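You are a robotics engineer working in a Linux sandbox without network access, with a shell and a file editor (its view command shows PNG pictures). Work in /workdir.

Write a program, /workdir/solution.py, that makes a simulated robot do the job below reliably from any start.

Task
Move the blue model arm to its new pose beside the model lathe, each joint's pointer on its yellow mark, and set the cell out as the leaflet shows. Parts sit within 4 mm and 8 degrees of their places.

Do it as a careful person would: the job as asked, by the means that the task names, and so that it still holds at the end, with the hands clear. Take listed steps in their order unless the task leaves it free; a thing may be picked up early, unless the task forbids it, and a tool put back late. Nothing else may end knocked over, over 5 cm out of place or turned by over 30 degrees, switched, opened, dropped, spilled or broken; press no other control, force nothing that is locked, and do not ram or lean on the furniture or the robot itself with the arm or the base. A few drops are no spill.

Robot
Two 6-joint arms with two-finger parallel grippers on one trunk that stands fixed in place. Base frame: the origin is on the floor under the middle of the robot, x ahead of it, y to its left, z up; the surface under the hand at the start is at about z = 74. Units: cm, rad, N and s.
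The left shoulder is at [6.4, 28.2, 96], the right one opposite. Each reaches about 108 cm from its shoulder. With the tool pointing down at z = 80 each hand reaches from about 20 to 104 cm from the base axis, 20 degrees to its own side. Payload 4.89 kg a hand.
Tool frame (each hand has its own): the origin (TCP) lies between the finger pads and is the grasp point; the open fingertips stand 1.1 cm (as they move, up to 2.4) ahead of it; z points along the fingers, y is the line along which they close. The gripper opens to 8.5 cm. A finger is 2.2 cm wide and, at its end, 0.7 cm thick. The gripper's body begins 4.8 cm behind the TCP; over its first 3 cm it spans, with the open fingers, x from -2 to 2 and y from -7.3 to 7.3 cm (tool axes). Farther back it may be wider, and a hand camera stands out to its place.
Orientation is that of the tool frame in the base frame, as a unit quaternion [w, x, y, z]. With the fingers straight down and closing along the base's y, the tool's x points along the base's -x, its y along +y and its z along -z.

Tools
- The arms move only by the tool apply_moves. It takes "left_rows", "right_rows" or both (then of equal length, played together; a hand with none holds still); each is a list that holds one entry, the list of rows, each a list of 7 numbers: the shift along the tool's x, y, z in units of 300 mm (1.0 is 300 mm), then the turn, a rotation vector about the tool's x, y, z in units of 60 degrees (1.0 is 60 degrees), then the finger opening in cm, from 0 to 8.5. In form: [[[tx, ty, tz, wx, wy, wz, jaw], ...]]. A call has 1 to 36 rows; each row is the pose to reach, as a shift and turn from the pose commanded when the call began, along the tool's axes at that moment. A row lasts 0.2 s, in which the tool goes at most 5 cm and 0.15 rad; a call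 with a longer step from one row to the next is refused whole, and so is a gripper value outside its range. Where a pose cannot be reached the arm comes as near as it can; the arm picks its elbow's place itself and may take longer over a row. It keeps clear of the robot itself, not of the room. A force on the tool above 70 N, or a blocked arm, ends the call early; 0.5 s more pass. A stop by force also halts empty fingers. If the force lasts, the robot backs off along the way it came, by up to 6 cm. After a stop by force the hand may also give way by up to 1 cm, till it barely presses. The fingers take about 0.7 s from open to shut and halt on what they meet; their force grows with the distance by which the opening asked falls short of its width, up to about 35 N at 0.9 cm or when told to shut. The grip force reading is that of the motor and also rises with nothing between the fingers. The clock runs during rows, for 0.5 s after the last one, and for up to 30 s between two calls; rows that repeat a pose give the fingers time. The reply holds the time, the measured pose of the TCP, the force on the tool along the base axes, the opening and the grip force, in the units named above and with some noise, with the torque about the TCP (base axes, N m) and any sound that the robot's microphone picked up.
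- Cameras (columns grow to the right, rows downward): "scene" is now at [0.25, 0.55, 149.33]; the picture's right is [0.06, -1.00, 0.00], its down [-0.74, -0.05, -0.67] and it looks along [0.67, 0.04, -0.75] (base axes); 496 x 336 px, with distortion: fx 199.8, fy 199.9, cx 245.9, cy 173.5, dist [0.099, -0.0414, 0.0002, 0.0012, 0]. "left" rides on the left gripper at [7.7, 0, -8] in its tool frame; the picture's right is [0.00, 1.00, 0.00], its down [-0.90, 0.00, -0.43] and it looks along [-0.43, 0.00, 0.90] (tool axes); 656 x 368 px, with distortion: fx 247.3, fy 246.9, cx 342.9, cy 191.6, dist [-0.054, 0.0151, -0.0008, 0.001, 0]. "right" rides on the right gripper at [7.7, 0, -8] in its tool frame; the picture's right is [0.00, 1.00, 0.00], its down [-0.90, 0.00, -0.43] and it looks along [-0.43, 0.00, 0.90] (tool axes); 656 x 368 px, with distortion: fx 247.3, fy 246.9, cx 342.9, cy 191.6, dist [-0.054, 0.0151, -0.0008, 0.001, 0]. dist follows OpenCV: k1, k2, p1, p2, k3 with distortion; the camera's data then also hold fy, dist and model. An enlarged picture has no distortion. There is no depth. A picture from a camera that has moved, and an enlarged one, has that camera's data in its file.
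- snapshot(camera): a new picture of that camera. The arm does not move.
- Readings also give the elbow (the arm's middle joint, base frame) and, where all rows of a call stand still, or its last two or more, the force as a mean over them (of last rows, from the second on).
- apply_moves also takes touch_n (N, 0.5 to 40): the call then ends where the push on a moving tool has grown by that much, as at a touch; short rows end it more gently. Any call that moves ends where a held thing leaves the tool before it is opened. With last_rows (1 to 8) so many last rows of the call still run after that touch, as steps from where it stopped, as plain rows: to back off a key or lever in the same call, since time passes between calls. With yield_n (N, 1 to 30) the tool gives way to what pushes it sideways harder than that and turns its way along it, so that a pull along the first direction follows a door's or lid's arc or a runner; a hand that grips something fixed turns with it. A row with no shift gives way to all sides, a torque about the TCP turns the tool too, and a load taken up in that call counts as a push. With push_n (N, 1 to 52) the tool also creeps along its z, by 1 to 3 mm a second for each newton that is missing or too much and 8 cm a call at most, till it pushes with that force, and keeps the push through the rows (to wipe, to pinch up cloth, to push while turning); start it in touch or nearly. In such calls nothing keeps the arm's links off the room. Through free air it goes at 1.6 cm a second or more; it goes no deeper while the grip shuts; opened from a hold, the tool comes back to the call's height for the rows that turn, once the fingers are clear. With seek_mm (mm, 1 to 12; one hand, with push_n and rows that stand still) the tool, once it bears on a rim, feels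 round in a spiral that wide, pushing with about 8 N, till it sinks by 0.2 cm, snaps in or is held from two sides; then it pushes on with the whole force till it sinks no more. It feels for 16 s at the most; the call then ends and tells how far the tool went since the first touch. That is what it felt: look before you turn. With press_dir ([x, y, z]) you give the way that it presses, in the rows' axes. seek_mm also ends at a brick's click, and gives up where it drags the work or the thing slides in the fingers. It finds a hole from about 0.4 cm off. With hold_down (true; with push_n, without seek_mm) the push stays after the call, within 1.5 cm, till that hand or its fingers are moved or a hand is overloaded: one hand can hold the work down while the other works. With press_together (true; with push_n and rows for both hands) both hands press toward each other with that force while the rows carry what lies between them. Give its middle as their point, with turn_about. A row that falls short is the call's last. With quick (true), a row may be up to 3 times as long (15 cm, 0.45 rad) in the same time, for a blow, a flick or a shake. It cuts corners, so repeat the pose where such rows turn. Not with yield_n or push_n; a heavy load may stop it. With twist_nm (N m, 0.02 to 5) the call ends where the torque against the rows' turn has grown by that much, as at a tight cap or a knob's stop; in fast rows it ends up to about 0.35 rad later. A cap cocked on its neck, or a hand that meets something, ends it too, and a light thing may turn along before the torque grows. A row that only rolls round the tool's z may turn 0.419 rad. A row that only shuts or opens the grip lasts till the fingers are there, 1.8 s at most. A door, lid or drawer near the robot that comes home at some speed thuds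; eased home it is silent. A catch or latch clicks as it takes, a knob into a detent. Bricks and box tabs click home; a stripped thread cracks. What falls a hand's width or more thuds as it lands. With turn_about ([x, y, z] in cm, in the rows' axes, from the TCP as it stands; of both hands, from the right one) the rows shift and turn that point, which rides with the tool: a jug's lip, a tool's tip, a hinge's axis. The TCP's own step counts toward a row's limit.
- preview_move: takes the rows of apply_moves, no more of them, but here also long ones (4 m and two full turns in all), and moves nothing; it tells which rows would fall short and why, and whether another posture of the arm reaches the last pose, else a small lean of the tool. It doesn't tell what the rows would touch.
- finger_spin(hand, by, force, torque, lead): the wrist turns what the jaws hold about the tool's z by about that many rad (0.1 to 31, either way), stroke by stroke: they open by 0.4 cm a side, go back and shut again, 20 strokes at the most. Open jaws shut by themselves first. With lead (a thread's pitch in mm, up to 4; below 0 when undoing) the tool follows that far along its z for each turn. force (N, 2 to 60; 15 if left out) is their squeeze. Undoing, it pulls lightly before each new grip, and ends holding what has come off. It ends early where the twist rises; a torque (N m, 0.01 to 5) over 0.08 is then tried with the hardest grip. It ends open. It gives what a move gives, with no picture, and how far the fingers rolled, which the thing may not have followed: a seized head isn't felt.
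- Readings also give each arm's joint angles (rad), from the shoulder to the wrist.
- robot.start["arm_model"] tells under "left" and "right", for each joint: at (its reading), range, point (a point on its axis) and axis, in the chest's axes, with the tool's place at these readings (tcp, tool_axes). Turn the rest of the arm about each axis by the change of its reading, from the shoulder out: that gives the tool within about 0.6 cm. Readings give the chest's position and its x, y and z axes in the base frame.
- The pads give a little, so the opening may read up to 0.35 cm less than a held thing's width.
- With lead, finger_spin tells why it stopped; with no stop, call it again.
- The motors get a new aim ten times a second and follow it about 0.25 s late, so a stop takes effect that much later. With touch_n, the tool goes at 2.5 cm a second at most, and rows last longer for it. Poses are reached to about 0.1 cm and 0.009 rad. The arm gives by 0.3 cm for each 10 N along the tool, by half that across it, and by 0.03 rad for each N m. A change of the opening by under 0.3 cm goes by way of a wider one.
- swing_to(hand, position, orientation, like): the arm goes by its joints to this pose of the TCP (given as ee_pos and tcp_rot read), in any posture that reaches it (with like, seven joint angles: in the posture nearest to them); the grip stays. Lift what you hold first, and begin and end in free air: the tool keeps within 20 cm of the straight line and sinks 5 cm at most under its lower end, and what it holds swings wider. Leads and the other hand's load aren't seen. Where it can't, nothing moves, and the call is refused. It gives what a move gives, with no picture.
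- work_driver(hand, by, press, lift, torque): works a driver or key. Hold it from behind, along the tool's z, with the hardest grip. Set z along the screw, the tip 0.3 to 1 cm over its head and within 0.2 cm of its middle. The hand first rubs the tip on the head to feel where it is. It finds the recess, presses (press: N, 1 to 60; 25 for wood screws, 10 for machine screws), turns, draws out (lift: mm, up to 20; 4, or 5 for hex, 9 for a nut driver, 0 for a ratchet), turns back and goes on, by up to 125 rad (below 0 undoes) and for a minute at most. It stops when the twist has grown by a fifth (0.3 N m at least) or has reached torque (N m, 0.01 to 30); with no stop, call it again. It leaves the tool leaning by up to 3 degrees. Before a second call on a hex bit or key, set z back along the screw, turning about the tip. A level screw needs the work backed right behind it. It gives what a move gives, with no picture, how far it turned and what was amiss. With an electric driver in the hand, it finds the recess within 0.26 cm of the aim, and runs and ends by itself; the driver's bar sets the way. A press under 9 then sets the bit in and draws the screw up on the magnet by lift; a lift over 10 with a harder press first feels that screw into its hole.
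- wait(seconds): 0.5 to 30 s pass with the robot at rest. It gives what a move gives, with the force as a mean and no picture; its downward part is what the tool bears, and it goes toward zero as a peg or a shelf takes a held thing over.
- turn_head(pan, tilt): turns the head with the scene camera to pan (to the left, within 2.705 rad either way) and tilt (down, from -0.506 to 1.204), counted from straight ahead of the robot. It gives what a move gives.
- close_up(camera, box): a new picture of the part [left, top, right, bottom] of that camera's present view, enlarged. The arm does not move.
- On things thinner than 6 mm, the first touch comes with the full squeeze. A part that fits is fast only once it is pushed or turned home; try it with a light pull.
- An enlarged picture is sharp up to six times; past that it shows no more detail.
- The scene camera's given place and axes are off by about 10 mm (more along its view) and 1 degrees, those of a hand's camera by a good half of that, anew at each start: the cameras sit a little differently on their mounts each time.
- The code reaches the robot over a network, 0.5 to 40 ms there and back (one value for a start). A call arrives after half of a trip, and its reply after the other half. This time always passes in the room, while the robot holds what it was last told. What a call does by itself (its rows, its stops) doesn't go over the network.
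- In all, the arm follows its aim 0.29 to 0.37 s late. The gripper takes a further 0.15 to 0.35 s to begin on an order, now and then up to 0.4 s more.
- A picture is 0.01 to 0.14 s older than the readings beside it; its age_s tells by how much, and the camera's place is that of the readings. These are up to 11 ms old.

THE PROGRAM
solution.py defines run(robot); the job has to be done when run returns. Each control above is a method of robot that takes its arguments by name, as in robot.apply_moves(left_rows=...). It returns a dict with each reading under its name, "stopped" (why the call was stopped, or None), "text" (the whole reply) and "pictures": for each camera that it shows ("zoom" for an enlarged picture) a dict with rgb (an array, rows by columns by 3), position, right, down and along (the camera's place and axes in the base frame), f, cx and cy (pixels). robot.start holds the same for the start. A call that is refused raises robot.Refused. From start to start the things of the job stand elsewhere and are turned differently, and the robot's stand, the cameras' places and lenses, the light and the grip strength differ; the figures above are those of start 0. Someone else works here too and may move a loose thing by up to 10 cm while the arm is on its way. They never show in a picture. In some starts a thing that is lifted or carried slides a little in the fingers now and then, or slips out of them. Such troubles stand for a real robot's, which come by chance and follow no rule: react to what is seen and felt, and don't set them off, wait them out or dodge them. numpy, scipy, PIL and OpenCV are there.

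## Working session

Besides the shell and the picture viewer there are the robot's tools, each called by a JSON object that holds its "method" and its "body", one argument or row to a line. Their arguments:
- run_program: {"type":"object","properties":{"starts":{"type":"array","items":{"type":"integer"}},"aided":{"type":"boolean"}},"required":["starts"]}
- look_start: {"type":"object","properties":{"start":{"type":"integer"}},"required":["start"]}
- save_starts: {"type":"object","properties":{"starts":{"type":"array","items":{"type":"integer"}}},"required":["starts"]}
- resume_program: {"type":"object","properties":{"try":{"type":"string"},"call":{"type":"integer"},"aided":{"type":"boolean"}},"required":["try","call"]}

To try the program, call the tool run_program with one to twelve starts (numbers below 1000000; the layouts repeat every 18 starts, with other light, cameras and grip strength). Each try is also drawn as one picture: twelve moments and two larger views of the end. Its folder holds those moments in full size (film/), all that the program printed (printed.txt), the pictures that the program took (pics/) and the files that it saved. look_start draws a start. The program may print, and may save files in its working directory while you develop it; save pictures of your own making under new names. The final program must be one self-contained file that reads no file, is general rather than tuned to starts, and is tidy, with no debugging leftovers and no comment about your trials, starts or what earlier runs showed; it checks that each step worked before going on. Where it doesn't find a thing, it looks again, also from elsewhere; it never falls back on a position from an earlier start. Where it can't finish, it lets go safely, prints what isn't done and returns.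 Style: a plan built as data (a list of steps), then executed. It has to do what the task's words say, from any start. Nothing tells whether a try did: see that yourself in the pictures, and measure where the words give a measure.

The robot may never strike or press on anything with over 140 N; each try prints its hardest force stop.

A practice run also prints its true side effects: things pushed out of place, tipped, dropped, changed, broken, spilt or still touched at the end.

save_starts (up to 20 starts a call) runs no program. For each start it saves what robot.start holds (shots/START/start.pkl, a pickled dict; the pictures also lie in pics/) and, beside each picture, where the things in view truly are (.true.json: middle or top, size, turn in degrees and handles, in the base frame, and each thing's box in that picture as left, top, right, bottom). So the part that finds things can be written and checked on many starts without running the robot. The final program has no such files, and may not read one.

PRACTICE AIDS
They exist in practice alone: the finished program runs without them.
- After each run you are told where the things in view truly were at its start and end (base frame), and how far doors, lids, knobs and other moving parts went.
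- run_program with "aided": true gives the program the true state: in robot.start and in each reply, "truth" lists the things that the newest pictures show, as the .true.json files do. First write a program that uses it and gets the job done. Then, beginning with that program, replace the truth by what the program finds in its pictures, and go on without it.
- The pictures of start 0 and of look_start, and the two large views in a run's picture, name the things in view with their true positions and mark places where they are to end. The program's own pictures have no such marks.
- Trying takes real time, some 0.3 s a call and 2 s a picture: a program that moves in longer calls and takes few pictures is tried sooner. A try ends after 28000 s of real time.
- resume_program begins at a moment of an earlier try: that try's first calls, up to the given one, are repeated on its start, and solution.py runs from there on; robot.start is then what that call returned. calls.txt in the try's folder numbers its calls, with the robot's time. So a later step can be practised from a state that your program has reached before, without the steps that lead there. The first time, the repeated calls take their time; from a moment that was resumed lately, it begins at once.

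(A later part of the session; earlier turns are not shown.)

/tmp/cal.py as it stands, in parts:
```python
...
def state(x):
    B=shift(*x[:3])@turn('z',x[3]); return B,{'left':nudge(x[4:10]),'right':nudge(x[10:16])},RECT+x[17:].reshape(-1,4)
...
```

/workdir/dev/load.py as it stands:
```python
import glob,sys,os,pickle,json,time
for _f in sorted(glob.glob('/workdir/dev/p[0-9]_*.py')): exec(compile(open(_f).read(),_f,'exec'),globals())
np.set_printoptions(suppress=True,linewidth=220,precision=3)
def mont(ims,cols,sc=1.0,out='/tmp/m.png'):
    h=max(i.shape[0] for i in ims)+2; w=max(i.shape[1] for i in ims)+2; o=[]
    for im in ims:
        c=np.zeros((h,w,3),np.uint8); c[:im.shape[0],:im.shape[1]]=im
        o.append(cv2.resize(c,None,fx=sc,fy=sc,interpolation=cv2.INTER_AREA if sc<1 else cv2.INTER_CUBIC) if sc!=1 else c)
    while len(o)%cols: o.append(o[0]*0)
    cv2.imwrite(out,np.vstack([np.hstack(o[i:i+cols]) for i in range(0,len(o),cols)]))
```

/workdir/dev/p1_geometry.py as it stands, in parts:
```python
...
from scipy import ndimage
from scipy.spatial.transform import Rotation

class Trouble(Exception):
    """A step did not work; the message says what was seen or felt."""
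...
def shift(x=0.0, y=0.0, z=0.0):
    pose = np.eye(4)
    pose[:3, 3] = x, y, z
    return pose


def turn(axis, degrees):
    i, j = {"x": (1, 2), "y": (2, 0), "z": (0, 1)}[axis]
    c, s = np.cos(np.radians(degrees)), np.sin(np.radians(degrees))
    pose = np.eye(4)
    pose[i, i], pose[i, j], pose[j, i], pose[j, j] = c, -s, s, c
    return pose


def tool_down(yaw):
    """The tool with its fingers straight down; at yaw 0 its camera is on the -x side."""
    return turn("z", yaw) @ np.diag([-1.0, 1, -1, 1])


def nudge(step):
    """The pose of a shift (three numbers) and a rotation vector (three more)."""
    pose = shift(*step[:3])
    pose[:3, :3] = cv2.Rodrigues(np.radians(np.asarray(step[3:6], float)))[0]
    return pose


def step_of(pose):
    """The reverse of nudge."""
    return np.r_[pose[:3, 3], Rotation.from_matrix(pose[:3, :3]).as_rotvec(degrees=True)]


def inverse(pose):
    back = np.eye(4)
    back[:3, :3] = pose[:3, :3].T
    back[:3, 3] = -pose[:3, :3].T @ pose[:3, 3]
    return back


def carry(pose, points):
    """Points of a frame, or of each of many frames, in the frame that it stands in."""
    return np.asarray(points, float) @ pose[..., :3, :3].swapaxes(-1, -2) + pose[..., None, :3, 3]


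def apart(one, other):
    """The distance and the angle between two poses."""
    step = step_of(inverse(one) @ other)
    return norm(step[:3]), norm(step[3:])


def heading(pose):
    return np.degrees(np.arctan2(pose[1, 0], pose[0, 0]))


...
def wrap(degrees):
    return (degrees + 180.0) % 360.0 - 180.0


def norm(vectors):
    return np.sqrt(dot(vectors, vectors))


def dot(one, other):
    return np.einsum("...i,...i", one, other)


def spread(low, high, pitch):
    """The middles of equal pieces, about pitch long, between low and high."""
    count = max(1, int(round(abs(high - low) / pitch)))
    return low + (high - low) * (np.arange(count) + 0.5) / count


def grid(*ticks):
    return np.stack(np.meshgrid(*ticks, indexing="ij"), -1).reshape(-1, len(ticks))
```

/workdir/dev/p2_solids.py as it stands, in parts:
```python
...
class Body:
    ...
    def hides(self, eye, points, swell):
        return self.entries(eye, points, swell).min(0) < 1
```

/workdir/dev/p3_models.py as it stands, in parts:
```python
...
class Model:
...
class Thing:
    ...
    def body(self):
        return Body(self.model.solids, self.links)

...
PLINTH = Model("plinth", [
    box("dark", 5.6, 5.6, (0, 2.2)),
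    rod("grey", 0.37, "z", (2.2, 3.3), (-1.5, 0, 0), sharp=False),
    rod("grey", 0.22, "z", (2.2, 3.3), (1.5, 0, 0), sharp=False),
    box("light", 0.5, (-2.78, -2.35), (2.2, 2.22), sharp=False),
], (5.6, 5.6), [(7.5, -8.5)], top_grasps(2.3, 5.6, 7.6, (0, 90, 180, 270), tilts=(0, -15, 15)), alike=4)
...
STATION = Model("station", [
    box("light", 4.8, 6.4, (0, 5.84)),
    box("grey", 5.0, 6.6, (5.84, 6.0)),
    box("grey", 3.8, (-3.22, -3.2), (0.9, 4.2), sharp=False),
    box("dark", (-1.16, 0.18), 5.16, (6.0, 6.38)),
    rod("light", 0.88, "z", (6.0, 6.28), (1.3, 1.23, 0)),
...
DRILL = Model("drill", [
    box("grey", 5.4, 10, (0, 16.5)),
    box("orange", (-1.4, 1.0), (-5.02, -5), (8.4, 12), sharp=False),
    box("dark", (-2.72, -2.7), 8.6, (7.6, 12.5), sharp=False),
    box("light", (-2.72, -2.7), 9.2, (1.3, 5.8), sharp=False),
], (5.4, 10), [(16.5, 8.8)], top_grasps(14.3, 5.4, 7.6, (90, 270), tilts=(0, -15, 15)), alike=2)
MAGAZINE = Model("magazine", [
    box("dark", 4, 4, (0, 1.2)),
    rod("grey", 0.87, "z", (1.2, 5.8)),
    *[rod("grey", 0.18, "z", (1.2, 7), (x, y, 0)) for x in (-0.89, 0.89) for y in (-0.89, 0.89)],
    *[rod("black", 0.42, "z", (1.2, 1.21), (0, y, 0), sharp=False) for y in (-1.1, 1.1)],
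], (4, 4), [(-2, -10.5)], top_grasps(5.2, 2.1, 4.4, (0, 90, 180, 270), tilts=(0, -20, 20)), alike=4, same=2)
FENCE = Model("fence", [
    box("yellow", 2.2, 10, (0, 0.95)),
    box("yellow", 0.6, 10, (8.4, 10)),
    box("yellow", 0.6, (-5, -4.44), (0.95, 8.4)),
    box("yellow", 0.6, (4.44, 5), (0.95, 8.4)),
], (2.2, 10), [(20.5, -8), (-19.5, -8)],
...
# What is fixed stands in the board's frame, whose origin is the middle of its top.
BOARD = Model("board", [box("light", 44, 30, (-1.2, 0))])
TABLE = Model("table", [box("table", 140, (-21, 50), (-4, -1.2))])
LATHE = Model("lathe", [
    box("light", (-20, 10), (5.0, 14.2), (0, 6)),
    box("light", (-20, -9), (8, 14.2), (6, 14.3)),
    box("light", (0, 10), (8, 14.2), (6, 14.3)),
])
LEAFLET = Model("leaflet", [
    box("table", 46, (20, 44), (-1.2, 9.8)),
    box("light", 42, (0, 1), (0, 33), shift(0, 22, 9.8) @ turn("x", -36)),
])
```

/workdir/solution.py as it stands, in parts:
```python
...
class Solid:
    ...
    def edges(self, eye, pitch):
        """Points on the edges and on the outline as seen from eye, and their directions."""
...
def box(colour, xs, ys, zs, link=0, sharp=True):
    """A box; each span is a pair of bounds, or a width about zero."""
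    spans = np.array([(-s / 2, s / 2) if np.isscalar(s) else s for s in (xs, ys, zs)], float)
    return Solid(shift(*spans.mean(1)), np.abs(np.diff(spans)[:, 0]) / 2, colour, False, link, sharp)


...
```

View /tmp/m.png

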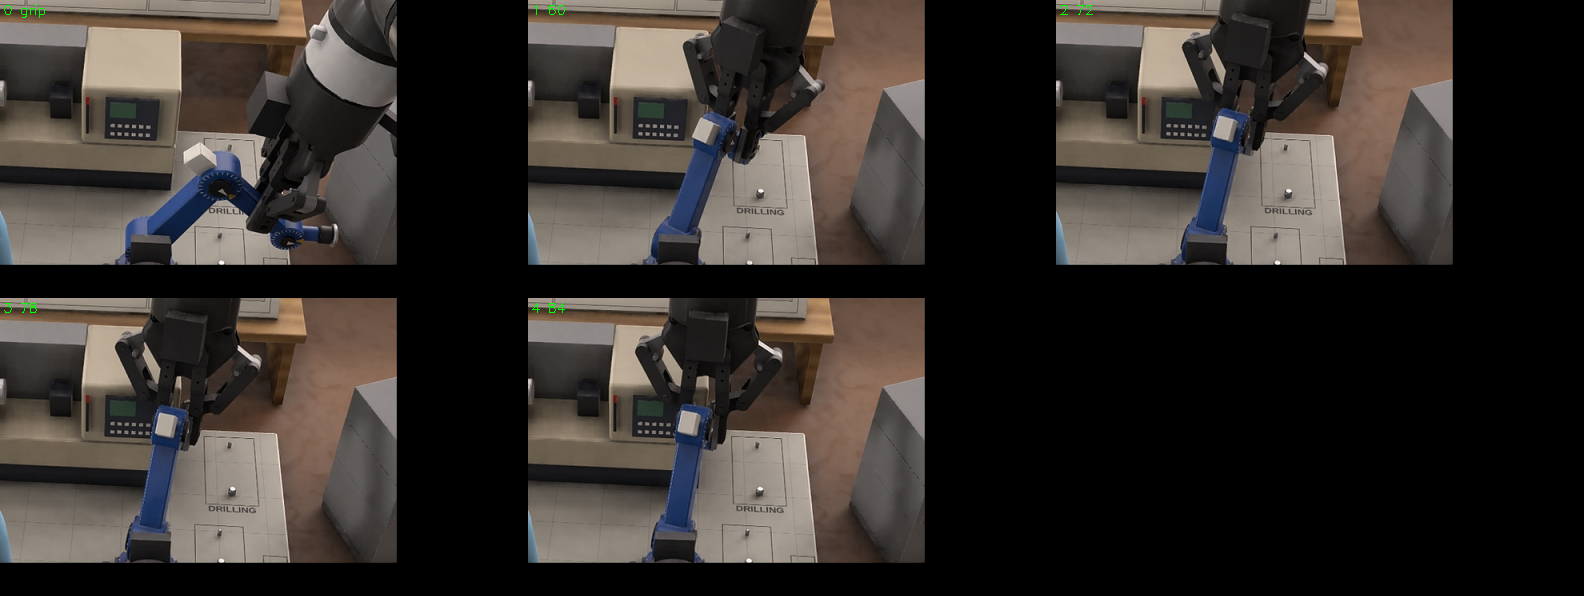

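```bash
cd /workdir
python3 - <<'E'
import pickle,numpy as np
p=pickle.load(open('runs/004_start0/pics.pkl','rb'))
for i in (0,1,2,3): print({k:(v if k!='rgb' else v.shape) for k,v in p[i].items() if k not in('truth','tool')})
p=pickle.load(open('runs/011_start0/pics.pkl','rb'))
print({k:(v if k!='rgb' else v.shape) for k,v in p[0].items() if k not in('truth','tool')})
for i in (0,5):
  s=pickle.load(open(f'shots/{i}/start.pkl','rb'))
  print(s['arm_model']['right']); print({k:(v if k!='rgb' else v.shape) for k,v in s['pictures']['right'].items()},s['right_ee_pos'])
  print({k:(v if k!='rgb' else v.shape) for k,v in s['pictures']['scene'].items()})
E
grep -h "stopped" runs/*/log.txt | cut -c1-400 | head; cat runs/011_start0/calls.txt | head -12
```

```text
{'position': array([31.77, 14.94, 96.65]), 'right': array([-0.1264,  0.992 ,  0.0044]), 'down': array([0.4214, 0.0497, 0.9055]), 'along': array([ 0.898 ,  0.1164, -0.4243]), 'f': 247.3, 'cx': 342.9, 'cy': 191.6, 'fy': 246.9, 'dist': array([-0.054 ,  0.0151, -0.0008,  0.001 ,  0.    ]), 'model': 'radial', 'age_s': 0.047, 'rgb': (368, 656, 3), 'name': 'arm_front_full', 'hand': 'left'}
{'position': array([31.77, 14.94, 96.65]), 'right': array([-0.1264,  0.992 ,  0.0044]), 'down': array([0.4214, 0.0497, 0.9055]), 'along': array([ 0.898 ,  0.1163, -0.4244]), 'f': 535.3, 'cx': 333.0, 'cy': 187.5, 'age_s': 0.043, 'rgb': (373, 656, 3), 'name': 'arm_front', 'hand': 'left'}
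{'position': array([31.77, 14.94, 96.65]), 'right': array([-0.1264,  0.992 ,  0.0044]), 'down': array([0.4214, 0.0498, 0.9055]), 'along': array([ 0.898 ,  0.1163, -0.4244]), 'f': 1596.3, 'cx': 370.1, 'cy': 460.1, 'age_s': 0.053, 'rgb': (373, 656, 3), 'name': 'arm_front_base', 'hand': 'left'}
{'position': array([31.77, 14.94, 96.65]), 'right': array([-0.1264,  0.992 ,  0.0043]), 'down': array([0.4215, 0.0498, 0.9055]), 'along': array([ 0.898 ,  0.1163, -0.4244]), 'f': 1370.8, 'cx': 105.4, 'cy': -91.1, 'age_s': 0.05, 'rgb': (373, 656, 3), 'name': 'arm_front_elbow', 'hand': 'left'}
{'position': array([  0.25,   0.54, 149.33]), 'right': array([ 0.0615, -0.9981,  0.    ]), 'down': array([-0.7442, -0.0458, -0.6664]), 'along': array([ 0.6651,  0.041 , -0.7456]), 'f': 1166.0, 'cx': 98.1, 'cy': 281.3, 'age_s': 0.027, 'rgb': (331, 496, 3), 'name': 'grip', 'hand': 'scene'}
{'at': [0.26093, 0.11519, 0.0, 1.6722, 1.78757, 1.5708, 0.26093], 'range': [[-2.96706, 2.96706], [-1.65806, 1.95477], [0.0, 0.0], [0.03491, 2.86234], [-1.15192, 4.76475], [-2.96706, 2.96706], [-3.05433, 3.05433]], 'point': [[6.0, -42.0, 0.0], [2.44, -28.67, 0.0], [2.44, -28.67, 0.0], [10.54, -40.06, 42.22], [47.53, -30.19, 33.79], [44.25, -17.92, 33.79], [53.91, -15.34, 23.79]], 'axis': [[0.0, 0.0, 1.0], [-0.258, 0.9661, 0.0], [0.0, 0.0, 0.0], [-0.258, 0.9661, 0.0], [0.258, -0.9661, 0.0], [-0.9661, -0.258, -0.0001], [0.0001, 0.0, -1.0]], 'slides': [False, False, False, False, False, False, False], 'tcp': [53.91, -15.34, 9.59], 'tool_axes': [[-1.0, 0.0, -0.0001], [0.0, 1.0, 0.0], [0.0001, 0.0, -1.0]]}
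{'position': array([ 46.31, -15.32, 113.52]), 'right': array([-3.e-04,  1.e+00,  1.e-03]), 'down': array([ 9.021e-01, -2.000e-04,  4.314e-01]), 'along': array([ 0.4314,  0.001 , -0.9021]), 'f': 247.3, 'cx': 342.9, 'cy': 191.6, 'fy': 246.9, 'dist': array([-0.054 ,  0.0151, -0.0008,  0.001 ,  0.    ]), 'model': 'radial', 'age_s': 0.044, 'rgb': (368, 656, 3)} [53.92, -15.35, 105.59]
{'position': array([  0.25,   0.55, 149.33]), 'right': array([ 0.0615, -0.9981,  0.    ]), 'down': array([-0.7442, -0.0459, -0.6664]), 'along': array([ 0.6651,  0.041 , -0.7456]), 'f': 199.8, 'cx': 245.9, 'cy': 173.5, 'fy': 199.9, 'dist': array([ 0.099 , -0.0414,  0.0002,  0.0012,  0.    ]), 'model': 'radial', 'age_s': 0.024, 'rgb': (336, 496, 3)}
{'at': [-0.07522, -0.23213, 0.0, 1.77081, 1.53886, 1.57062, -0.07505], 'range': [[-2.96706, 2.96706], [-1.65806, 1.95477], [0.0, 0.0], [0.03491, 2.86234], [-1.15192, 4.76475], [-2.96706, 2.96706], [-3.05433, 3.05433]], 'point': [[6.0, -42.0, 0.0], [7.04, -28.24, 0.0], [7.04, -28.24, 0.0], [-3.7, -40.57, 41.36], [35.37, -43.51, 42.62], [36.33, -30.85, 42.62], [46.3, -31.6, 32.62]], 'axis': [[0.0, 0.0, 1.0], [0.0751, 0.9972, 0.0], [0.0, 0.0, 0.0], [0.0751, 0.9972, 0.0], [-0.0751, -0.9972, 0.0], [-0.9972, 0.0751, -0.0002], [0.0002, 0.0002, -1.0]], 'slides': [False, False, False, False, False, False, False], 'tcp': [46.3, -31.59, 18.42], 'tool_axes': [[-1.0, 0.0002, -0.0002], [0.0002, 1.0, 0.0002], [0.0002, 0.0002, -1.0]]}
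{'position': array([ 38.67, -31.57, 122.36]), 'right': array([-3.e-04,  1.e+00,  6.e-04]), 'down': array([ 9.025e-01, -1.000e-04,  4.306e-01]), 'along': array([ 4.306e-01,  7.000e-04, -9.025e-01]), 'f': 247.3, 'cx': 342.9, 'cy': 191.6, 'fy': 246.9, 'dist': array([-0.054 ,  0.0151, -0.0008,  0.001 ,  0.    ]), 'model': 'radial', 'age_s': 0.034, 'rgb': (368, 656, 3)} [46.3, -31.58, 114.42]
{'position': array([  0.72,  -1.07, 150.14]), 'right': array([-0.1142, -0.9935,  0.    ]), 'down': array([-0.6788,  0.078 , -0.7301]), 'along': array([ 0.7254, -0.0834, -0.6833]), 'f': 242.7, 'cx': 245.9, 'cy': 173.5, 'fy': 242.8, 'dist': array([ 0.099 , -0.0414,  0.0002,  0.0012,  0.    ]), 'model': 'radial', 'age_s': 0.04, 'rgb': (336, 496, 3)}
  stopped stopped in row 8 (right hand): the force on the tool changed by as much as was asked; the commanded pose now lies on the row's line, as far along as the tool got
in 32.0 [55.59, -2.38, 78.48] [-0.06, 0.03, -0.78, -0.24, -0.08, 0.16] F [-1.5, 0.2, 0.1] M [-0.01, -0.03, 0.0] gap 5.63 34.7 ["right joints allow a turn about the tool's z of: [4.014, -1.92]", "stopped in row 8 (right hand): the force on the tool changed by as much as was asked; the commanded pose now lies on the row's line, as far along as the tool got"]
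  stopped stopped in row 9 (left hand): the force on the tool changed by as much as was asked; the commanded pose now lies on the row's line, as far along as the tool got
in 68.5 [55.65, 0.04, 88.74] [-0.2, -0.03, -0.82, -0.02, 0.32, -0.08] F [-0.6, -0.9, -1.7] M [0.01, 0.02, 0.02] gap 2.1 34.5 ["left joints allow a turn about the tool's z of: [5.236, -0.698]", "stopped in row 9 (left hand): the force on the tool changed by as much as was asked; the commanded pose now lies on the row's line, as far along as the tool got"]
  stopped stopped in row 2 (right hand): the force on the tool passed its limit at 82 N (the readings are from after the stop); the commanded pose is now the measured one
120 158.6 [64.47, -2.18, 88.8] [-1.8, 4.2, 0.94, 7.37, -1.21, 30.03] F [-17.1, -6.6, 4.5] M [-0.17, -0.07, -0.88] gap 2.48 31.1 ["right joints allow a turn about the tool's z of: [5.76, -0.175]", 'heard: click, click, click, click', 'stops so far: 1, the hardest at 82 N', 'stopped in row 2 (right hand): the force on the tool passed its limit at 82 N (the readings are from after the stop); the comm
1 3.0 s apply_moves
2 7.0 s apply_moves
3 8.0 s wait
4 9.6 s wait
5 13.0 s apply_moves
6 15.5 s apply_moves
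7 17.6 s apply_moves
8 19.1 s wait
9 19.1 s close_up
10 27.0 s apply_moves
11 28.3 s apply_moves
12 29.8 s wait
```

```bash
cd /workdir; python3 - <<'E'
s=open('dev/p3_models.py').read()
a=s.index('LATHE = Model'); b=s.index('LEAFLET = Model')
s=s[:a]+'''LATHE = Model("lathe", [
    box("light", (-20, 10), (5.1, 14.8), (0, 6.6)),
    box("light", (-20, -9.2), (5.0, 14.8), (6.6, 14.3)),
    box("light", (0.4, 10), (5.0, 14.8), (6.6, 14.3)),
    box("grey", (-9.2, 0.4), (8.3, 14.8), (6.6, 14.3)),
])
'''+s[b:]
open('dev/p3_models.py','w').write(s)
E
cat > dev/p4_robot.py <<'E'

# ---------------------------------------------------------------- the robot's arms

SIDES = {"left": 1, "right": -1}
SHOULDER = np.array([6.0, 42.0, 96.0])
UPPER_ARM, FOREARM, WRIST_ASIDE, WRIST_AHEAD, WRIST_TO_TCP = 42.5, 39.2, 13.4, 10.0, 24.2
JOINT_RANGES = np.array([[-170, -95, 18, -66, 20, -175], [170, 112, 164, 273, 160, 175]])
ROWS_PER_CALL, REST_ROWS = 36, 3
FREE, CARRYING, GENTLE = (3.8, 7.8), (2.6, 6.0), (1.0, 3.5)   # cm and degrees per row at the most


def posture(side, tools):
    """For each tool pose the six joint angles, and the places of the joints along the arm."""
    mirror = np.array([1, SIDES[side], 1])
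    x, z = tools[:, :3, 0] * mirror, tools[:, :3, 2] * mirror
    wrist = tools[:, :3, 3] * mirror - WRIST_TO_TCP * z - SHOULDER
    pan = np.arctan2(wrist[:, 1], wrist[:, 0]) + np.arcsin((WRIST_ASIDE / norm(wrist[:, :2])).clip(max=1))
    ahead = np.c_[np.cos(pan), np.sin(pan), 0 * pan]
    aside = np.c_[-np.sin(pan), np.cos(pan), 0 * pan]
    axis = np.cross(z, aside)
    axis /= norm(axis)[:, None]
    end = wrist - WRIST_AHEAD * axis + WRIST_ASIDE * aside
    bend = np.arccos(((dot(end, end) - UPPER_ARM ** 2 - FOREARM ** 2) / (2 * UPPER_ARM * FOREARM)).clip(-1, 1))
    lift = (np.arctan2(dot(end, ahead), end[:, 2])
            - np.arctan2(FOREARM * np.sin(bend), UPPER_ARM + FOREARM * np.cos(bend)))
    elbow = UPPER_ARM * (np.sin(lift)[:, None] * ahead + np.cos(lift)[:, None] * [0, 0, 1])
    angles = np.c_[-pan, lift, bend, lift + bend + np.pi / 2 - np.arctan2(dot(axis, ahead), axis[:, 2]),
                   np.arccos(-dot(z, aside)), np.arctan2(dot(np.cross(axis, x), z), -dot(axis, x))]
    inward = WRIST_ASIDE * aside
    joints = np.stack([-inward, elbow - inward, elbow, end, end - inward, wrist], 1)
    return np.degrees(angles), (joints + SHOULDER) * mirror


def ease(side, tools):
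    """How many degrees the joints keep from their ends on a way; below zero if it cannot be gone."""
    angles = posture(side, tools)[0]
    if np.abs(np.diff(angles[:, 5])).max(initial=0) > 180:
        return -180.0
    return min((angles - JOINT_RANGES[0]).min(), (JOINT_RANGES[1] - angles).min())


def gripper_balls(gap):
    """Balls (x, y, z, radius) that enclose the gripper, in the tool's frame."""
    tip = 5.715 * np.sqrt(1 - (0.655 - (8.5 - gap) / 11.43) ** 2) - 3.22
    finger = [(x, gap / 2 + 0.55, tip - z, 0.6) for x in (-0.55, 0.55) for z in (0.55, 1.6, 2.7)]
    finger += [(0, gap / 2 + 1.25, tip - 4.0, 1.25), (0, gap / 3 + 3.0, -4.7, 1.6),
               (0, gap / 6 + 4.3, -7.5, 1.9), (0, 1.8, -6.8, 2.0)]
    rest = [(0, 0, z, 3.9) for z in (-11, -14.5, -18, -21)]
    rest += [(-4.4, 0, -10.2, 2.7), (8.6, 0, -10, 2.4), (5.5, 0, -12.5, 2.2)]
    return np.array(finger + [(x, -y, z, r) for x, y, z, r in finger] + rest)


def arm_balls(side, tools, gap):
    """The middles of balls that enclose a whole arm at each of the tool poses, and their radii."""
    joints = posture(side, tools)[1]
    gripper = gripper_balls(gap)
    middles, radii = [carry(tools, gripper[:, :3])], list(gripper[:, 3])
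    for i, (count, radius) in enumerate([(7, 6.8), (2, 7.0), (7, 5.5), (3, 5.6), (2, 5.4)]):
        parts = np.linspace(0, 1, count + 1)[1:, None]
        middles.append(joints[:, i, None] + parts * (joints[:, i + 1] - joints[:, i])[:, None])
        radii += [radius] * count
    return np.concatenate(middles, 1), np.array(radii)


def straight(side, start, end):
    """The way between two tool poses, turning as the wrist can: poses for the parts of it gone."""
    tools = np.array([start, end])
    angles = posture(side, tools)[0]
    swing = np.cross([0, 0, -1], tools[:, :3, 2])
    swing *= (np.arccos(-tools[:, 2, 2].clip(-1, 1)) / np.maximum(norm(swing), 1e-9))[:, None]
    upright = Rotation.from_rotvec(-swing).as_matrix() @ tools[:, :3, :3]
    about = SIDES[side] * (angles[:, 5] - angles[:, 0])
    yaw = about + wrap(np.degrees(np.arctan2(-upright[:, 0, 1], upright[:, 1, 1])) - about)
    ends = np.c_[tools[:, :3, 3], swing, np.radians(yaw)]

    def way(parts):
        at = ends[0] + np.outer(parts, ends[1] - ends[0])
        poses = np.tile(np.eye(4), (len(at), 1, 1))
        poses[:, :3, :3] = (Rotation.from_rotvec(at[:, 3:6]) * Rotation.from_rotvec(at[:, 6:] * [0, 0, 1])).as_matrix()
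        poses[:, :3, 3] = at[:, :3]
        return poses @ tool_down(0)
    return way


def extent(way):
    """The length and the turn that a way would have if it went at its greatest rates throughout."""
    poses = way(np.linspace(0, 1, 9))
    cosines = ((poses[:-1, :3, :3] * poses[1:, :3, :3]).sum((1, 2)) - 1) / 2
    return 8 * np.array([norm(np.diff(poses[:, :3, 3], axis=0)).max(), np.degrees(np.arccos(cosines.clip(-1, 1))).max()])


def stations(way):
    """Poses along a way, close enough together to check it by."""
    return way(np.linspace(0, 1, 2 + int((extent(way) / (1.2, 5.0)).max())))


class Link:
    """The line to the robot; it keeps the newest readings."""

    def __init__(self, robot):
        self.robot = robot
        self.readings = dict(robot.start)

    def call(self, control, **arguments):
        try:
            reply = getattr(self.robot, control)(**arguments)
        except self.robot.Refused as refusal:
            raise Trouble(f"{control} was refused: {refusal}") from None
        self.readings.update(reply)
        return reply


class Hand:
    """One of the robot's hands.  Rows count from the commanded pose, which aim keeps track of."""

    def __init__(self, link, side):
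        self.link, self.side = link, side
        self.aim = self.pose
        self.opening = min(self.gap, 8.5)

    @property
    def pose(self):
        w, x, y, z = self.link.readings[self.side + "_tcp_rot"]
        pose = shift(*self.link.readings[self.side + "_ee_pos"])
        pose[:3, :3] = Rotation.from_quat([x, y, z, w]).as_matrix()
        return pose

    @property
    def gap(self):
        return self.link.readings[self.side + "_finger_gap"]

    @property
    def force(self):
        return np.array(self.link.readings[self.side + "_force"], float)

    def balls(self):
        middles, radii = arm_balls(self.side, self.pose[None], self.gap)
        return middles[0], radii

    def send(self, poses, **options):
        """Run one row for each pose; tell whether all of them ran."""
        back = inverse(self.aim)
        rows = [[*(step_of(back @ pose) / np.repeat([30, 60], 3)).tolist(), float(self.opening)] for pose in poses]
        stopped = self.link.call("apply_moves", **{self.side + "_rows": [rows]}, **options)["stopped"]
        distance, angle = apart(poses[-1], self.pose)
        if stopped or "push_n" in options or distance > 1.5 or angle > 5:
            self.aim = self.pose
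            return not stopped and "push_n" in options
        self.aim = poses[-1]
        if norm(self.force) < 8 and self.opening > 0:
            self.aim = self.aim @ nudge(0.15 * step_of(inverse(self.aim) @ self.pose))
        return True

    def glide(self, way, pace, settle=True, **options):
        """Go along a way, starting and stopping softly; tell whether its end was reached."""
        size = extent(way)
        count = int(np.ceil(1.5 * (size / pace).max())) + 1
        if count > ROWS_PER_CALL - REST_ROWS or size[1] > 170:
            return (self.glide(lambda parts: way(parts / 2), pace, False, **options)
                    and self.glide(lambda parts: way(0.5 + parts / 2), pace, settle, **options))
        parts = np.r_[np.arange(1, count + 1) / count, np.ones(REST_ROWS if settle else 0)]
        return self.send(way(parts * parts * (3 - 2 * parts)), **options)

    def go(self, *poses, pace=GENTLE, **options):
        for pose in poses:
            if not self.glide(straight(self.side, self.aim, pose), pace, pose is poses[-1], **options):
                raise Trouble(f"the {self.side} hand was stopped on its way")

    def set_fingers(self, opening):
        self.opening = opening
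        self.send([self.aim] * 6)

E
cat > /tmp/t1.py <<'E'
exec(open('/workdir/dev/load.py').read())
class R: pass
for i in range(0,18,4):
    r=R(); r.start=pickle.load(open(f'/workdir/shots/{i}/start.pkl','rb')); l=Link(r)
    for s in SIDES:
        h=Hand(l,s); a,j=posture(s,h.pose[None]); print(s,a[0]-np.degrees(np.delete(r.start[s+'_joint angles'],2)),j[0,2]-r.start[s+'_elbow'])
w=straight('right',shift(50,-20,100)@tool_down(170)@turn('y',20),shift(50,-20,100)@tool_down(-140)@turn('x',20)); print(posture('right',stations(w))[0][::8]); print(extent(w),apart(w([0,1])[1],shift(50,-20,100)@tool_down(-140)@turn('x',20)))
t=time.time(); 
for i in range(100): p=stations(w); arm_balls('right',p,3)
print(time.time()-t,len(p))
E
python3 /tmp/t1.py
```

```text
left [-0.003  0.015  0.013 -0.028 -0.012 -0.003] [ 0.069  0.714 -0.079]
right [-0.077  0.013  0.015  0.028 -0.012  0.038] [ 0.141 -0.631  0.228]
left [-0.013 -0.029 -0.019 -0.048 -0.012 -0.013] [0.244 0.493 0.059]
right [ 0.015  0.012 -0.    -0.103 -0.012  0.015] [-0.1   -0.802 -0.093]
left [-0.056 -0.039  0.01  -0.028 -0.012  0.058] [-0.151  0.688 -0.203]
right [-0.013 -0.041  0.03   0.046 -0.012 -0.013] [-0.342 -0.649 -0.126]
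left [-0.09  -0.006  0.05  -0.071 -0.012 -0.09 ] [0.244 0.676 0.027]
right [-0.031 -0.04   0.001  0.018 -0.012 -0.031] [-0.123 -0.355  0.407]
left [-0.031 -0.02  -0.021 -0.041 -0.012 -0.031] [ 0.241  0.485 -0.087]
right [ 0.064  0.066 -0.019 -0.011 -0.012  0.064] [-0.256 -0.696 -0.184]
[[  14.944   -4.358  122.968  136.873   98.293 -156.391]
 [  13.056   -4.112  120.89   131.725   94.522 -118.173]
 [  11.242   -3.553  118.755  126.666   90.947  -80.123]
 [   9.516   -2.711  116.572  121.67    87.578  -42.223]
 [   7.89    -1.615  114.35   116.713   84.423   -4.456]
 [   6.369   -0.29   112.095  111.778   81.485   33.192]
 [   4.957    1.241  109.816  106.855   78.763   70.734]
 [   3.656    2.956  107.519  101.933   76.255  108.18 ]]
[  0.    314.399] (np.float64(0.0), np.float64(7.15588773802189e-15))
0.09783720970153809 64
```

```bash
cd /workdir; cat > dev/p5_vision.py <<'E'

# ---------------------------------------------------------------- pictures

def pose_of_picture(picture):
    pose = shift(*picture["position"])
    axes = np.column_stack([picture["right"], picture["down"], picture["along"]])
    pose[:3, :3] = Rotation.from_matrix(axes).as_matrix()
    return pose


def sample(image, pixels):
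    """The image's values at pixels given in an array of rows by columns by 2."""
    return cv2.remap(image, pixels.astype(np.float32), None, cv2.INTER_LINEAR, borderMode=cv2.BORDER_REPLICATE)


class Camera:
    """A camera, with what is learnt of it: how it truly sits on its mount, and how it sees the board's grey."""

    def __init__(self, link, name, hand=None):
        picture = link.robot.start["pictures"][name]
        self.link, self.name, self.hand = link, name, hand
        self.focal, self.centre = picture["f"], np.array([picture["cx"], picture["cy"]])
        self.size = np.array(picture["rgb"].shape[1::-1])
        self.seat = (inverse(hand.pose) if hand else np.eye(4)) @ pose_of_picture(picture)
        self.mount = np.eye(4)
        self.white = np.zeros(3)

    @property
    def pose(self):
        return (self.hand.pose if self.hand else np.eye(4)) @ self.seat @ self.mount

    def viewpoint(self, target, azimuth, elevation, distance):
        """The tool pose from which the camera sees the target clear of the fingers."""
        sight = shift(*target) @ turn("z", azimuth + 90) @ turn("x", 90 + elevation) @ shift(z=-distance)
        return sight @ turn("x", -10) @ inverse(self.seat @ self.mount)

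    def shoot(self, points, balls):
        """An enlarged picture of the points, or None if they are out of view."""
        seen = carry(inverse(self.pose), points)
        pixels = self.focal * seen[:, :2] / np.maximum(seen[:, 2:], 1) + self.centre
        low, high = pixels.min(0).clip(0, self.size), pixels.max(0).clip(0, self.size)
        if (high - low).min() < 4:
            return None
        half = self.size / 2 * np.clip(1.1 * ((high - low) / self.size).max(), 1 / 6, 0.98)
        middle = np.clip((low + high) / 2, half, self.size - half)
        frame = np.round(np.r_[middle - half, middle + half]).astype(int).tolist()
        return View(self, self.link.call("close_up", camera=self.name, box=frame)["pictures"]["zoom"], balls)


class View:
    """A picture without distortion, and the balls that enclosed the robot when it was taken."""

    def __init__(self, camera, picture, balls):
        self.camera, self.balls = camera, balls
        self.given = pose_of_picture(picture)
        self.focal, self.centre = picture["f"], np.array([picture["cx"], picture["cy"]])
        self.size = np.array(picture["rgb"].shape[1::-1])
        self.tone = cv2.GaussianBlur(np.log(picture["rgb"].astype(np.float32) + 20), (0, 0), 0.6)

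    @property
    def pose(self):
        return self.given @ self.camera.mount

    @property
    def eye(self):
        return self.pose[:3, 3]

    def project(self, seen):
        """The pixels of points given in the camera's frame."""
        return self.focal * seen[..., :2] / np.maximum(seen[..., 2:], 1e-3) + self.centre

    def pixels(self, points):
        return self.project(carry(inverse(self.pose), points))

    def shows(self, points, others=()):
        """Which of the points are in the picture, with neither the robot nor other things before them."""
        pixels = self.pixels(points)
        shown = ((pixels > 3) & (pixels < self.size - 4)).all(-1)
        middles, radii = self.balls[0] - self.eye, self.balls[1]
        outside = norm(middles) > radii + 1
        middles, radii, rays = middles[outside], radii[outside], points - self.eye
        along, length = rays @ middles.T, dot(rays, rays)[:, None]
        nearest = (along / length).clip(0, 1)
        shown &= (dot(middles, middles) - 2 * nearest * along + nearest ** 2 * length > radii ** 2).all(1)
        for other in others:
            middle = other.body.middle - self.eye
            near = shown & (dot(middle, middle) - (rays @ middle) ** 2 / length[:, 0] < other.body.radius ** 2)
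            if near.any():
                shown[near] = ~other.body.hides(self.eye, points[near], 0.15)
        return shown

    def crossings(self, pixels, across, scale, reach, ink):
        """Where edges, or inked lines, cross each pixel's normal: three offsets in cm, and their strengths."""
        pitch = max(0.6 / np.median(scale), reach / 14)
        steps = int(np.ceil(reach / pitch)) + 3
        offsets = np.arange(-steps, steps + 1) * pitch
        line = pixels[:, None] + across[:, None] * np.outer(scale, offsets)[..., None]
        beside = (across[:, ::-1] * [-1, 1] * np.maximum(1.0, 0.05 * scale)[:, None])[:, None]
        profile = sum(sample(self.tone, line + k * beside) for k in range(-2, 3)) / 5
        if ink:
            grey, gap = profile.mean(2), min(max(2, round(0.1 / pitch)), steps - 2)
            rises = np.array([np.roll(grey, gap, 1), np.roll(grey, -gap, 1)]) - grey
            response = np.where(rises.min(0) > 0.01, rises.mean(0), 0)
        else:
            gap = 2
            response = norm(sum(np.roll(profile, k, 1) / k for k in (-2, -1, 1, 2))) / 2.6
        before, after = np.roll(response, 1, 1), np.roll(response, -1, 1)
        peak = (response > before) & (response >= after) & (response > 0.025)
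        peak[:, :gap + 1] = peak[:, -gap - 1:] = False
        exact = offsets + pitch * (after - before) / np.maximum(2 * (2 * response - before - after), 1e-6)
        best = np.argsort(-response * peak, 1)[:, :3]
        strength = np.take_along_axis(response * peak, best, 1)
        return np.take_along_axis(exact, best, 1), strength / (strength + (0.04 if ink else 0.1))


# ---------------------------------------------------------------- fitting models to pictures

def printed_lines():
    """Points on the outlines printed on the board, and points a little further on."""
    lines = []
    for model in (PLINTH, STATION, DRILL, MAGAZINE, FENCE):
        for x, y in model.places:
            outline = box("dark", model.foot[0] + 0.155, model.foot[1] + 0.155, 1e-3, shift(x, y))
            lines.append(outline.edges(None, 0.3)[::2])
    angles = spread(0, 2 * np.pi, 0.1)[:, None] + [0, 0.003]
    lines.append(np.stack([np.cos(angles), np.sin(angles), 0 * angles], -1) * PARKED_RADIUS + [*PARKED, 0])
    return np.vstack(lines)


def visible_marks(thing, view, others, ink):
    """The marks that the view should show, in the frames of their links, and those links."""
    if ink:
        sets = [(printed_lines(), 0)]
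    else:
        pitch = np.clip(thing.body.radius / 16, 0.25, 0.8)
        sets = [(solid.edges(carry(inverse(thing.links[solid.link]), [view.eye])[0], pitch), solid.link)
                for solid in thing.model.solids if solid.sharp]
    marks = np.vstack([pairs for pairs, _ in sets])
    links = np.concatenate([np.full(len(pairs), link) for pairs, link in sets])
    points = carry(thing.links[links], marks)[:, 0]
    shown = view.shows(points, others) & ~thing.body.hides(view.eye, points, -0.03)
    return marks[shown], links[shown]


def fit(thing, views, others, slack, reaches, cameras=(), ink=False):
    """Move a thing till its edges lie on those in the views; also the mounts of the cameras named.

    slack tells how far off its shift (three numbers), its turn (three) and its joints (four) may be.
    The result is the thing and, for each view, the number of marks looked for and the number found.
    """
    slack = np.r_[slack, np.zeros(10 - len(slack)), np.tile([1.0] * 3 + [0.8] * 3, len(cameras))]
    free = np.flatnonzero(slack)
    mounts = [camera.mount for camera in cameras]

    def posed(x):
        for i, camera in enumerate(cameras):
            camera.mount = mounts[i] @ nudge(x[10 + 6 * i:])
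        return replace(thing, pose=thing.pose @ nudge(x), angles=thing.angles + x[6:10])

    x = np.zeros(len(slack))
    for reach in reaches:
        trial = posed(x)
        sought = [visible_marks(trial, view, others, ink) for view in views]
        seen = []
        for step in [0, *np.eye(len(x))[free] * 1e-3]:
            links = posed(x + step).links
            seen.append([carry((inverse(view.pose) @ links)[on], marks) for view, (marks, on) in zip(views, sought)])
        found = []
        for i, view in enumerate(views):
            pixels = np.array([view.project(state[i]) for state in seen])
            distance, way = norm(seen[0][i][:, 0]), pixels[0, :, 1] - pixels[0, :, 0]
            clear = norm(way) * distance > 0.0025 * view.focal
            if clear.any():
                pixels, distance, way = pixels[:, clear, 0], distance[clear], way[clear]
                across, scale = way[:, ::-1] * [-1, 1] / norm(way)[:, None], view.focal / distance
                found.append((dot(pixels[1:] - pixels[0], across).T / scale[:, None] / 1e-3,
                              *view.crossings(pixels[0], across, scale, reach, ink), distance, np.full(len(way), i)))
        if not found:
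            return posed(x), np.zeros((len(views), 2))
        slopes, offsets, strengths, distance, owner = map(np.concatenate, zip(*found))
        step = np.zeros(len(free))
        for width in reach * np.geomspace(0.7, 0.2, 8):
            pull = strengths * np.exp(-0.5 * ((offsets - (slopes @ step)[:, None]) / width) ** 2)
            aim = dot(pull, offsets) / np.maximum(pull.sum(1), 1e-9)
            weight = pull.sum(1).clip(max=1) / (0.06 + 0.003 * distance) ** 2
            step = np.linalg.solve(slopes.T * weight @ slopes + np.diag(slack[free] ** -2),
                                   slopes.T @ (weight * aim) - x[free] / slack[free] ** 2)
        x[free] += step
    miss = np.abs(offsets - (slopes @ step)[:, None])
    met = ((miss < 0.05 + 0.001 * distance[:, None]) & (strengths > 0.25)).any(1)
    return posed(x), np.array([[(owner == i).sum(), met[owner == i].sum()] for i in range(len(views))])


def support(counts):
    """The part of the marks looked for that was found; too few marks count as not found."""
    return counts[:, 1].sum() / max(counts[:, 0].sum(), 40)


def spot_board(view):
    """The board's rough pose: where a pale rectangle of its size stands out from the table."""
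    inside = grid(spread(-22, 22, 2), spread(-15, 5, 2))
    ring = grid(spread(-26, 26, 2), spread(-19, 5, 2))
    ring = ring[(np.abs(ring[:, 0]) > 22) | (ring[:, 1] < -15)]
    middles = grid(np.arange(45, 95), np.arange(-30, 31), [BOARD_HEIGHT])
    best = (-np.inf, None)
    for yaw in range(-126, -53, 4):
        blue = [sample(view.tone, view.pixels(middles[:, None] + carry(turn("z", yaw), np.c_[flat, 0 * flat[:, 0]])))
                [..., 2].mean(1) for flat in (inside, ring)]
        contrast = blue[0] - blue[1]
        if contrast.max() > best[0]:
            best = (contrast.max(), shift(*middles[contrast.argmax()]) @ turn("z", yaw))
    return best[1]

E
python3 - <<'E'
s=open('/workdir/dev/p3_models.py').read()
s=s.replace('''BOARD = Model("board", [box("light", 44, 30, (-1.2, 0))])
''','''BOARD = Model("board", [box("light", 44, 30, (-1.2, 0))])
BOARD_HEIGHT = 75.2
PARKED, PARKED_RADIUS = (-10.5, -8), 3.0
UNSEEN = Model("unseen", [box("table", 140, (-21, 50), (0, 18))])
''')
open('/workdir/dev/p3_models.py','w').write(s)
E
cat > dev/p7_cell.py <<'E'

# ---------------------------------------------------------------- the cell as it is known

ROOMY, TIGHT = 2.5, 0.6     # the clearance that is sought, and the least that will do


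class Cell:
    """What is known of the table, and how to move and look about in it."""

    def __init__(self, robot):
        self.link = Link(robot)
        self.hands = [Hand(self.link, side) for side in SIDES]
        self.scene = Camera(self.link, "scene")
        self.cameras = {hand: Camera(self.link, hand.side, hand) for hand in self.hands}
        self.board = None
        self.ground, self.fixed, self.parts = [], [], {}

    def set_board(self, pose):
        self.board = pose
        self.ground = [Thing(model, pose) for model in (BOARD, TABLE)]
        self.fixed = [Thing(model, pose) for model in (LATHE, LEAFLET)]

    def other(self, hand):
        return self.hands[1 - self.hands.index(hand)]

    def standing(self, *without):
        """Everything that stands up from the table, but for the parts named."""
        return self.fixed + [part for name, part in self.parts.items() if name not in without]

    def shoot(self, camera, points):
        balls = [np.concatenate(both) for both in zip(*[hand.balls() for hand in self.hands])]
        return camera.shoot(points, balls)

    # -- moving

    def clearance(self, hand, tools, opening, things, near=(), load=None, beside=None):
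        """How far the arm and its load keep from everything at these tool poses, up to ROOMY.

        The ground and the things in near are well known, so the distance from them counts threefold.
        """
        if ease(hand.side, tools) < 4:
            return -np.inf
        middles, radii = arm_balls(hand.side, tools, opening)
        others, sizes = self.other(hand).balls() if beside is None else beside
        middles, radii = middles.reshape(-1, 3), np.tile(radii, len(tools))
        least = min([ROOMY] + [3 * thing.body.clearance(middles, radii, ROOMY / 3) for thing in (*self.ground, *near)])
        if load is not None:
            middles = np.vstack([middles, carry(tools, load).reshape(-1, 3)])
            radii = np.r_[radii, np.zeros(len(tools) * len(load))]
        for thing in things:
            if least > 0:
                least = thing.body.clearance(middles, radii, least)
        if least > 0 and len(others):
            least = min(least, (cdist(middles, others) - sizes - radii[:, None]).min() - 1)
        return least

    def route(self, hand, start, goal, opening, things, near=(), load=None, beside=None):
        """The lowest and shortest clear way between two tool poses, as the poses at its corners; or None."""
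        def clearance(tools):
            return self.clearance(hand, tools, opening, things, near, load, beside)

        def raised(pose, height):
            return shift(z=max(0, height - pose[2, 3])) @ pose

        def leg(one, other):
            key = (one.tobytes(), other.tobytes())
            if key not in legs:
                legs[key] = clearance(stations(straight(hand.side, one, other)))
            return legs[key]

        wanted = min(clearance(start[None]), clearance(goal[None])) - 0.1
        legs, options = {}, []
        for height in min(start[2, 3], goal[2, 3]) + np.array([0, 2, 5, 8, 12, 16, 20, 25, 32]):
            first, last = raised(start, height), raised(goal, height)
            middle = straight(hand.side, first, last)([0.5])[0]
            climb = (first[2, 3] - start[2, 3]) + (last[2, 3] - goal[2, 3])
            vias = [[]] + [[shift(x, y) @ middle] for x, y in grid(*[[-20, -12, -6, 0, 6, 12, 20]] * 2) if x or y]
            for via in vias:
                corners = [start, first, *via, last, goal]
                length = norm(np.diff([pose[:3, 3] for pose in corners], axis=0)).sum()
                options.append((length + (4 * climb if load is not None else 0) + 5 * len(via), corners))
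        best = (min(TIGHT, wanted), None)
        for _, corners in sorted(options, key=lambda option: option[0]) if wanted > -1 else ():
            corners = [pose for pose, before in zip(corners, [None, *corners]) if not np.array_equal(pose, before)]
            least = ROOMY
            for one, other in zip(corners, corners[1:]):
                least = min(least, leg(one, other)) if least > best[0] else least
            if least > best[0]:
                best = (least, corners[1:])
            if least >= min(wanted, 0.8 * ROOMY):
                break
        return best[1]

    def travel(self, hand, goal):
        """Take the empty hand to a pose; tell whether there was a way."""
        corners = self.route(hand, hand.aim, goal, hand.opening, self.standing())
        if corners:
            hand.go(*corners, pace=FREE)
        return corners is not None

    def rest_pose(self, hand):
        return shift(34, SIDES[hand.side] * 47, 110) @ tool_down(0)

    def park(self, hand):
        if apart(hand.aim, self.rest_pose(hand))[0] > 2 and not self.travel(hand, self.rest_pose(hand)):
            raise Trouble(f"the {hand.side} hand has no way back to rest")

    # -- looking

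    def look(self, hand, points, azimuth, elevation, distance):
        """A picture of the points from about that side, or None if the hand cannot get there."""
        camera = self.cameras[hand]
        target = (points.min(0) + points.max(0)) / 2
        for steeper, farther in ((0, 0), (10, 0), (0, 6), (10, 6), (20, 6)):
            tool = camera.viewpoint(target, azimuth, min(elevation + steeper, 85), distance + farther)
            if self.clearance(hand, tool[None], hand.opening, self.standing()) >= ROOMY and self.travel(hand, tool):
                return self.shoot(camera, points)
        return None

    def patch(self, xs, ys, height=0.0):
        """The corners of a piece of the table, given in the board's frame."""
        return carry(self.board, grid(xs, ys, [-1.2, height]))

    def survey(self):
        """Find the board, learn from it how the cameras sit, and take pictures of the whole table."""
        view = self.shoot(self.scene, grid([40, 100], [-45, 45], [BOARD_HEIGHT]))
        self.set_board(spot_board(view))
        board, _ = fit(self.ground[0], [view], self.fixed, [5, 5, 0, 0, 0, 5], [3, 1.5, 0.8])
        self.set_board(board.pose)
        self.parts = {"unseen": Thing(UNSEEN, self.board)}
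        views = []
        for hand in self.hands:
            outward = SIDES[hand.side]
            self.park(self.other(hand))
            middle, side = self.patch([-23, 23], [-16, 8]), self.patch([-20 * outward, -60 * outward], [-19, 26], 8)
            sights = [(middle, 0, 52, 42), (middle, -90, 68, 40), (middle, -140, 78, 38), (side, -90, 70, 48),
                      (side, 0, 75, 50), (side, 90, 70, 48), (middle, 90, 68, 40)]
            views += [self.look(hand, points, heading(self.board) + 90 + outward * azimuth, elevation, distance)
                      for points, azimuth, elevation, distance in sights]
        self.park(self.hands[-1])
        views += [self.shoot(self.scene, self.patch(xs, [-19, 22], 8)) for xs in ([-60, -15], [-24, 24], [15, 60])]
        self.parts = {}
        return [view for view in views if view]

E
sed -i 's/^from scipy.spatial.transform import Rotation/from scipy.spatial.distance import cdist\nfrom scipy.spatial.transform import Rotation/' dev/p1_geometry.py
cat > dev/tail.py <<'E'

# ================= dev harness (not part of the final program)
import pickle as _pickle, time as _time, traceback as _tb
_LOG = open("log.txt", "w"); _REC = open("rec.pkl", "wb"); _T0 = _time.time()
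def log(*a): print(*a, file=_LOG, flush=True)
class _Spy:
    def __init__(s, robot):
        s._r = robot; s.start = robot.start; s.Refused = robot.Refused; s.n = 0; s.truth = {}
        _pickle.dump(("start", {}, dict(robot.start)), _REC)
    def __getattr__(s, name):
        f = getattr(s._r, name)
        def call(**kw):
            r = f(**kw); s.n += 1; _pickle.dump((name, kw, dict(r)), _REC); _REC.flush()
            return r
        return call
_run = run
def run(robot):
    np.set_printoptions(suppress=True, linewidth=220, precision=2)
    spy = _Spy(robot); globals()["SPY"] = spy
    try: _run(spy)
    except Exception:
        log(_tb.format_exc()); raise
    finally: log("real", round(_time.time() - _T0), "cpu", round(_time.process_time()))
E
cat > dev/x3.py <<'E'
def run(robot):
    send=Hand.send
    def spy(self,poses,**o):
        r=send(self,poses,**o)
        log(self.side,len(poses),int(np.allclose(poses[-1],poses[-2])),poses[-1][:3,3],step_of(inverse(poses[-1])@self.pose),r,[l for l in self.link.readings['text'].split('\n') if not l.startswith(('left_','right_','clock','chest','head')) and 'allow a turn' not in l])
        return r
    Hand.send=spy
    cell=Cell(robot); views=cell.survey()
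    log(len(views),cell.board[:3,3],heading(cell.board))
E
cat > build.sh <<'E'
#!/bin/bash
# ./build.sh [extra dev files]  -> solution.py
cd /workdir; cat dev/p[0-9]_*.py "$@" > solution.py; python3 -m py_compile solution.py && wc -l solution.py
E
chmod +x build.sh; ./build.sh dev/x3.py dev/tail.py
```

```text
915 solution.py
```

{"method": "run_program", "body": {
  "starts": [0,5],
  "aided": true
}}

```text
start 0: the program ran to its end; ended at 90 s after 35 calls; force stops 0; side effects: none; picture: runs/012_start0/film.png
truly, at the start (base frame, cm): model plinth middle [51.5, -25.1, 75.6], turned 116.0 degrees; model station middle [55.7, -38.9, 77.9], turned -74.0 degrees; model drilling machine middle [65.9, -25.5, 82.2], turned 112.0 degrees; model magazine middle [81.8, 33.2, 77.5], turned 146.0 degrees; model fence middle [59.6, 35.9, 79.0], turned -88.0 degrees; model fence middle [66.1, 45.2, 79.0], turned -111.0 degrees; blue model arm middle [58.7, 17.3, 76.3], turned -83.0 degrees; model forearm middle [58.6, 18.5, 87.9], turned to 60.0 degrees (shut -75.0, open 60.0); model upper arm middle [58.3, 20.6, 86.9], turned to -30.0 degrees (shut -60.0, open 75.0); model wrist middle [59.3, 12.8, 84.0], turned to 15.0 degrees (shut -90.0, open 90.0); model turret middle [58.7, 17.3, 80.3], turned to 0.0 degrees (shut -165.0, open 165.0)
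truly, at the end (base frame, cm): model plinth middle [51.5, -25.1, 75.6], turned 116.0 degrees; model station middle [55.7, -38.9, 77.9], turned -74.0 degrees; model drilling machine middle [65.9, -25.5, 82.2], turned 112.0 degrees; model magazine middle [81.8, 33.2, 77.5], turned 146.0 degrees; model fence middle [59.6, 35.9, 79.0], turned -88.0 degrees; model fence middle [66.1, 45.2, 79.0], turned -111.0 degrees; blue model arm middle [58.7, 17.3, 76.3], turned -83.0 degrees; model upper arm middle [58.3, 20.6, 86.9], turned to -30.0 degrees (shut -60.0, open 75.0); model forearm middle [58.6, 18.5, 87.9], turned to 60.0 degrees (shut -75.0, open 60.0)
truly, parts that move: model forearm turns from -75 (shut) to 60 (open) degrees: 60 at the start, 60 to 60 on the way, 60 at the end; model upper arm turns from -60 (shut) to 75 (open) degrees: -30 at the start, -30 to -30 on the way, -30 at the end; model wrist turns from -90 (shut) to 90 (open) degrees: 15 at the start, 15 to 15 on the way, 15 at the end; model turret turns from -165 (shut) to 165 (open) degrees: 0 at the start, 0 to 0 on the way, 0 at the end

start 5: the program ran to its end; ended at 87 s after 35 calls; force stops 0; side effects: none; picture: runs/012_start5/film.png
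truly, at the start (base frame, cm): model plinth middle [67.7, -41.0, 75.6], turned -41.0 degrees; model station middle [79.1, -53.3, 77.9], turned 4.0 degrees; model drilling machine middle [80.4, -42.6, 82.2], turned 25.0 degrees; model magazine middle [66.6, 23.5, 77.5], turned 168.0 degrees; model fence middle [80.0, 19.5, 79.0], turned -87.0 degrees; model fence middle [83.1, 26.5, 79.0], turned -78.0 degrees; blue model arm middle [74.4, 5.4, 76.3], turned 52.0 degrees; model forearm middle [73.7, 4.5, 87.9], turned to 60.0 degrees (shut -75.0, open 60.0); model upper arm middle [72.4, 2.8, 86.9], turned to -30.0 degrees (shut -60.0, open 75.0); model wrist middle [77.2, 9.0, 84.0], turned to 15.0 degrees (shut -90.0, open 90.0); model turret middle [74.4, 5.4, 80.3], turned to 0.0 degrees (shut -165.0, open 165.0)
truly, at the end (base frame, cm): model plinth middle [67.7, -41.0, 75.6], turned -41.0 degrees; model station middle [79.1, -53.3, 77.9], turned 4.0 degrees; model drilling machine middle [80.4, -42.6, 82.2], turned 25.0 degrees; model magazine middle [66.6, 23.5, 77.5], turned 168.0 degrees; model fence middle [80.0, 19.5, 79.0], turned -87.0 degrees; model fence middle [83.1, 26.5, 79.0], turned -78.0 degrees; blue model arm middle [74.4, 5.4, 76.3], turned 52.0 degrees
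truly, parts that move: model forearm turns from -75 (shut) to 60 (open) degrees: 60 at the start, 60 to 60 on the way, 60 at the end; model upper arm turns from -60 (shut) to 75 (open) degrees: -30 at the start, -30 to -30 on the way, -30 at the end; model wrist turns from -90 (shut) to 90 (open) degrees: 15 at the start, 15 to 15 on the way, 15 at the end; model turret turns from -165 (shut) to 165 (open) degrees: 0 at the start, 0 to 0 on the way, 0 at the end
```

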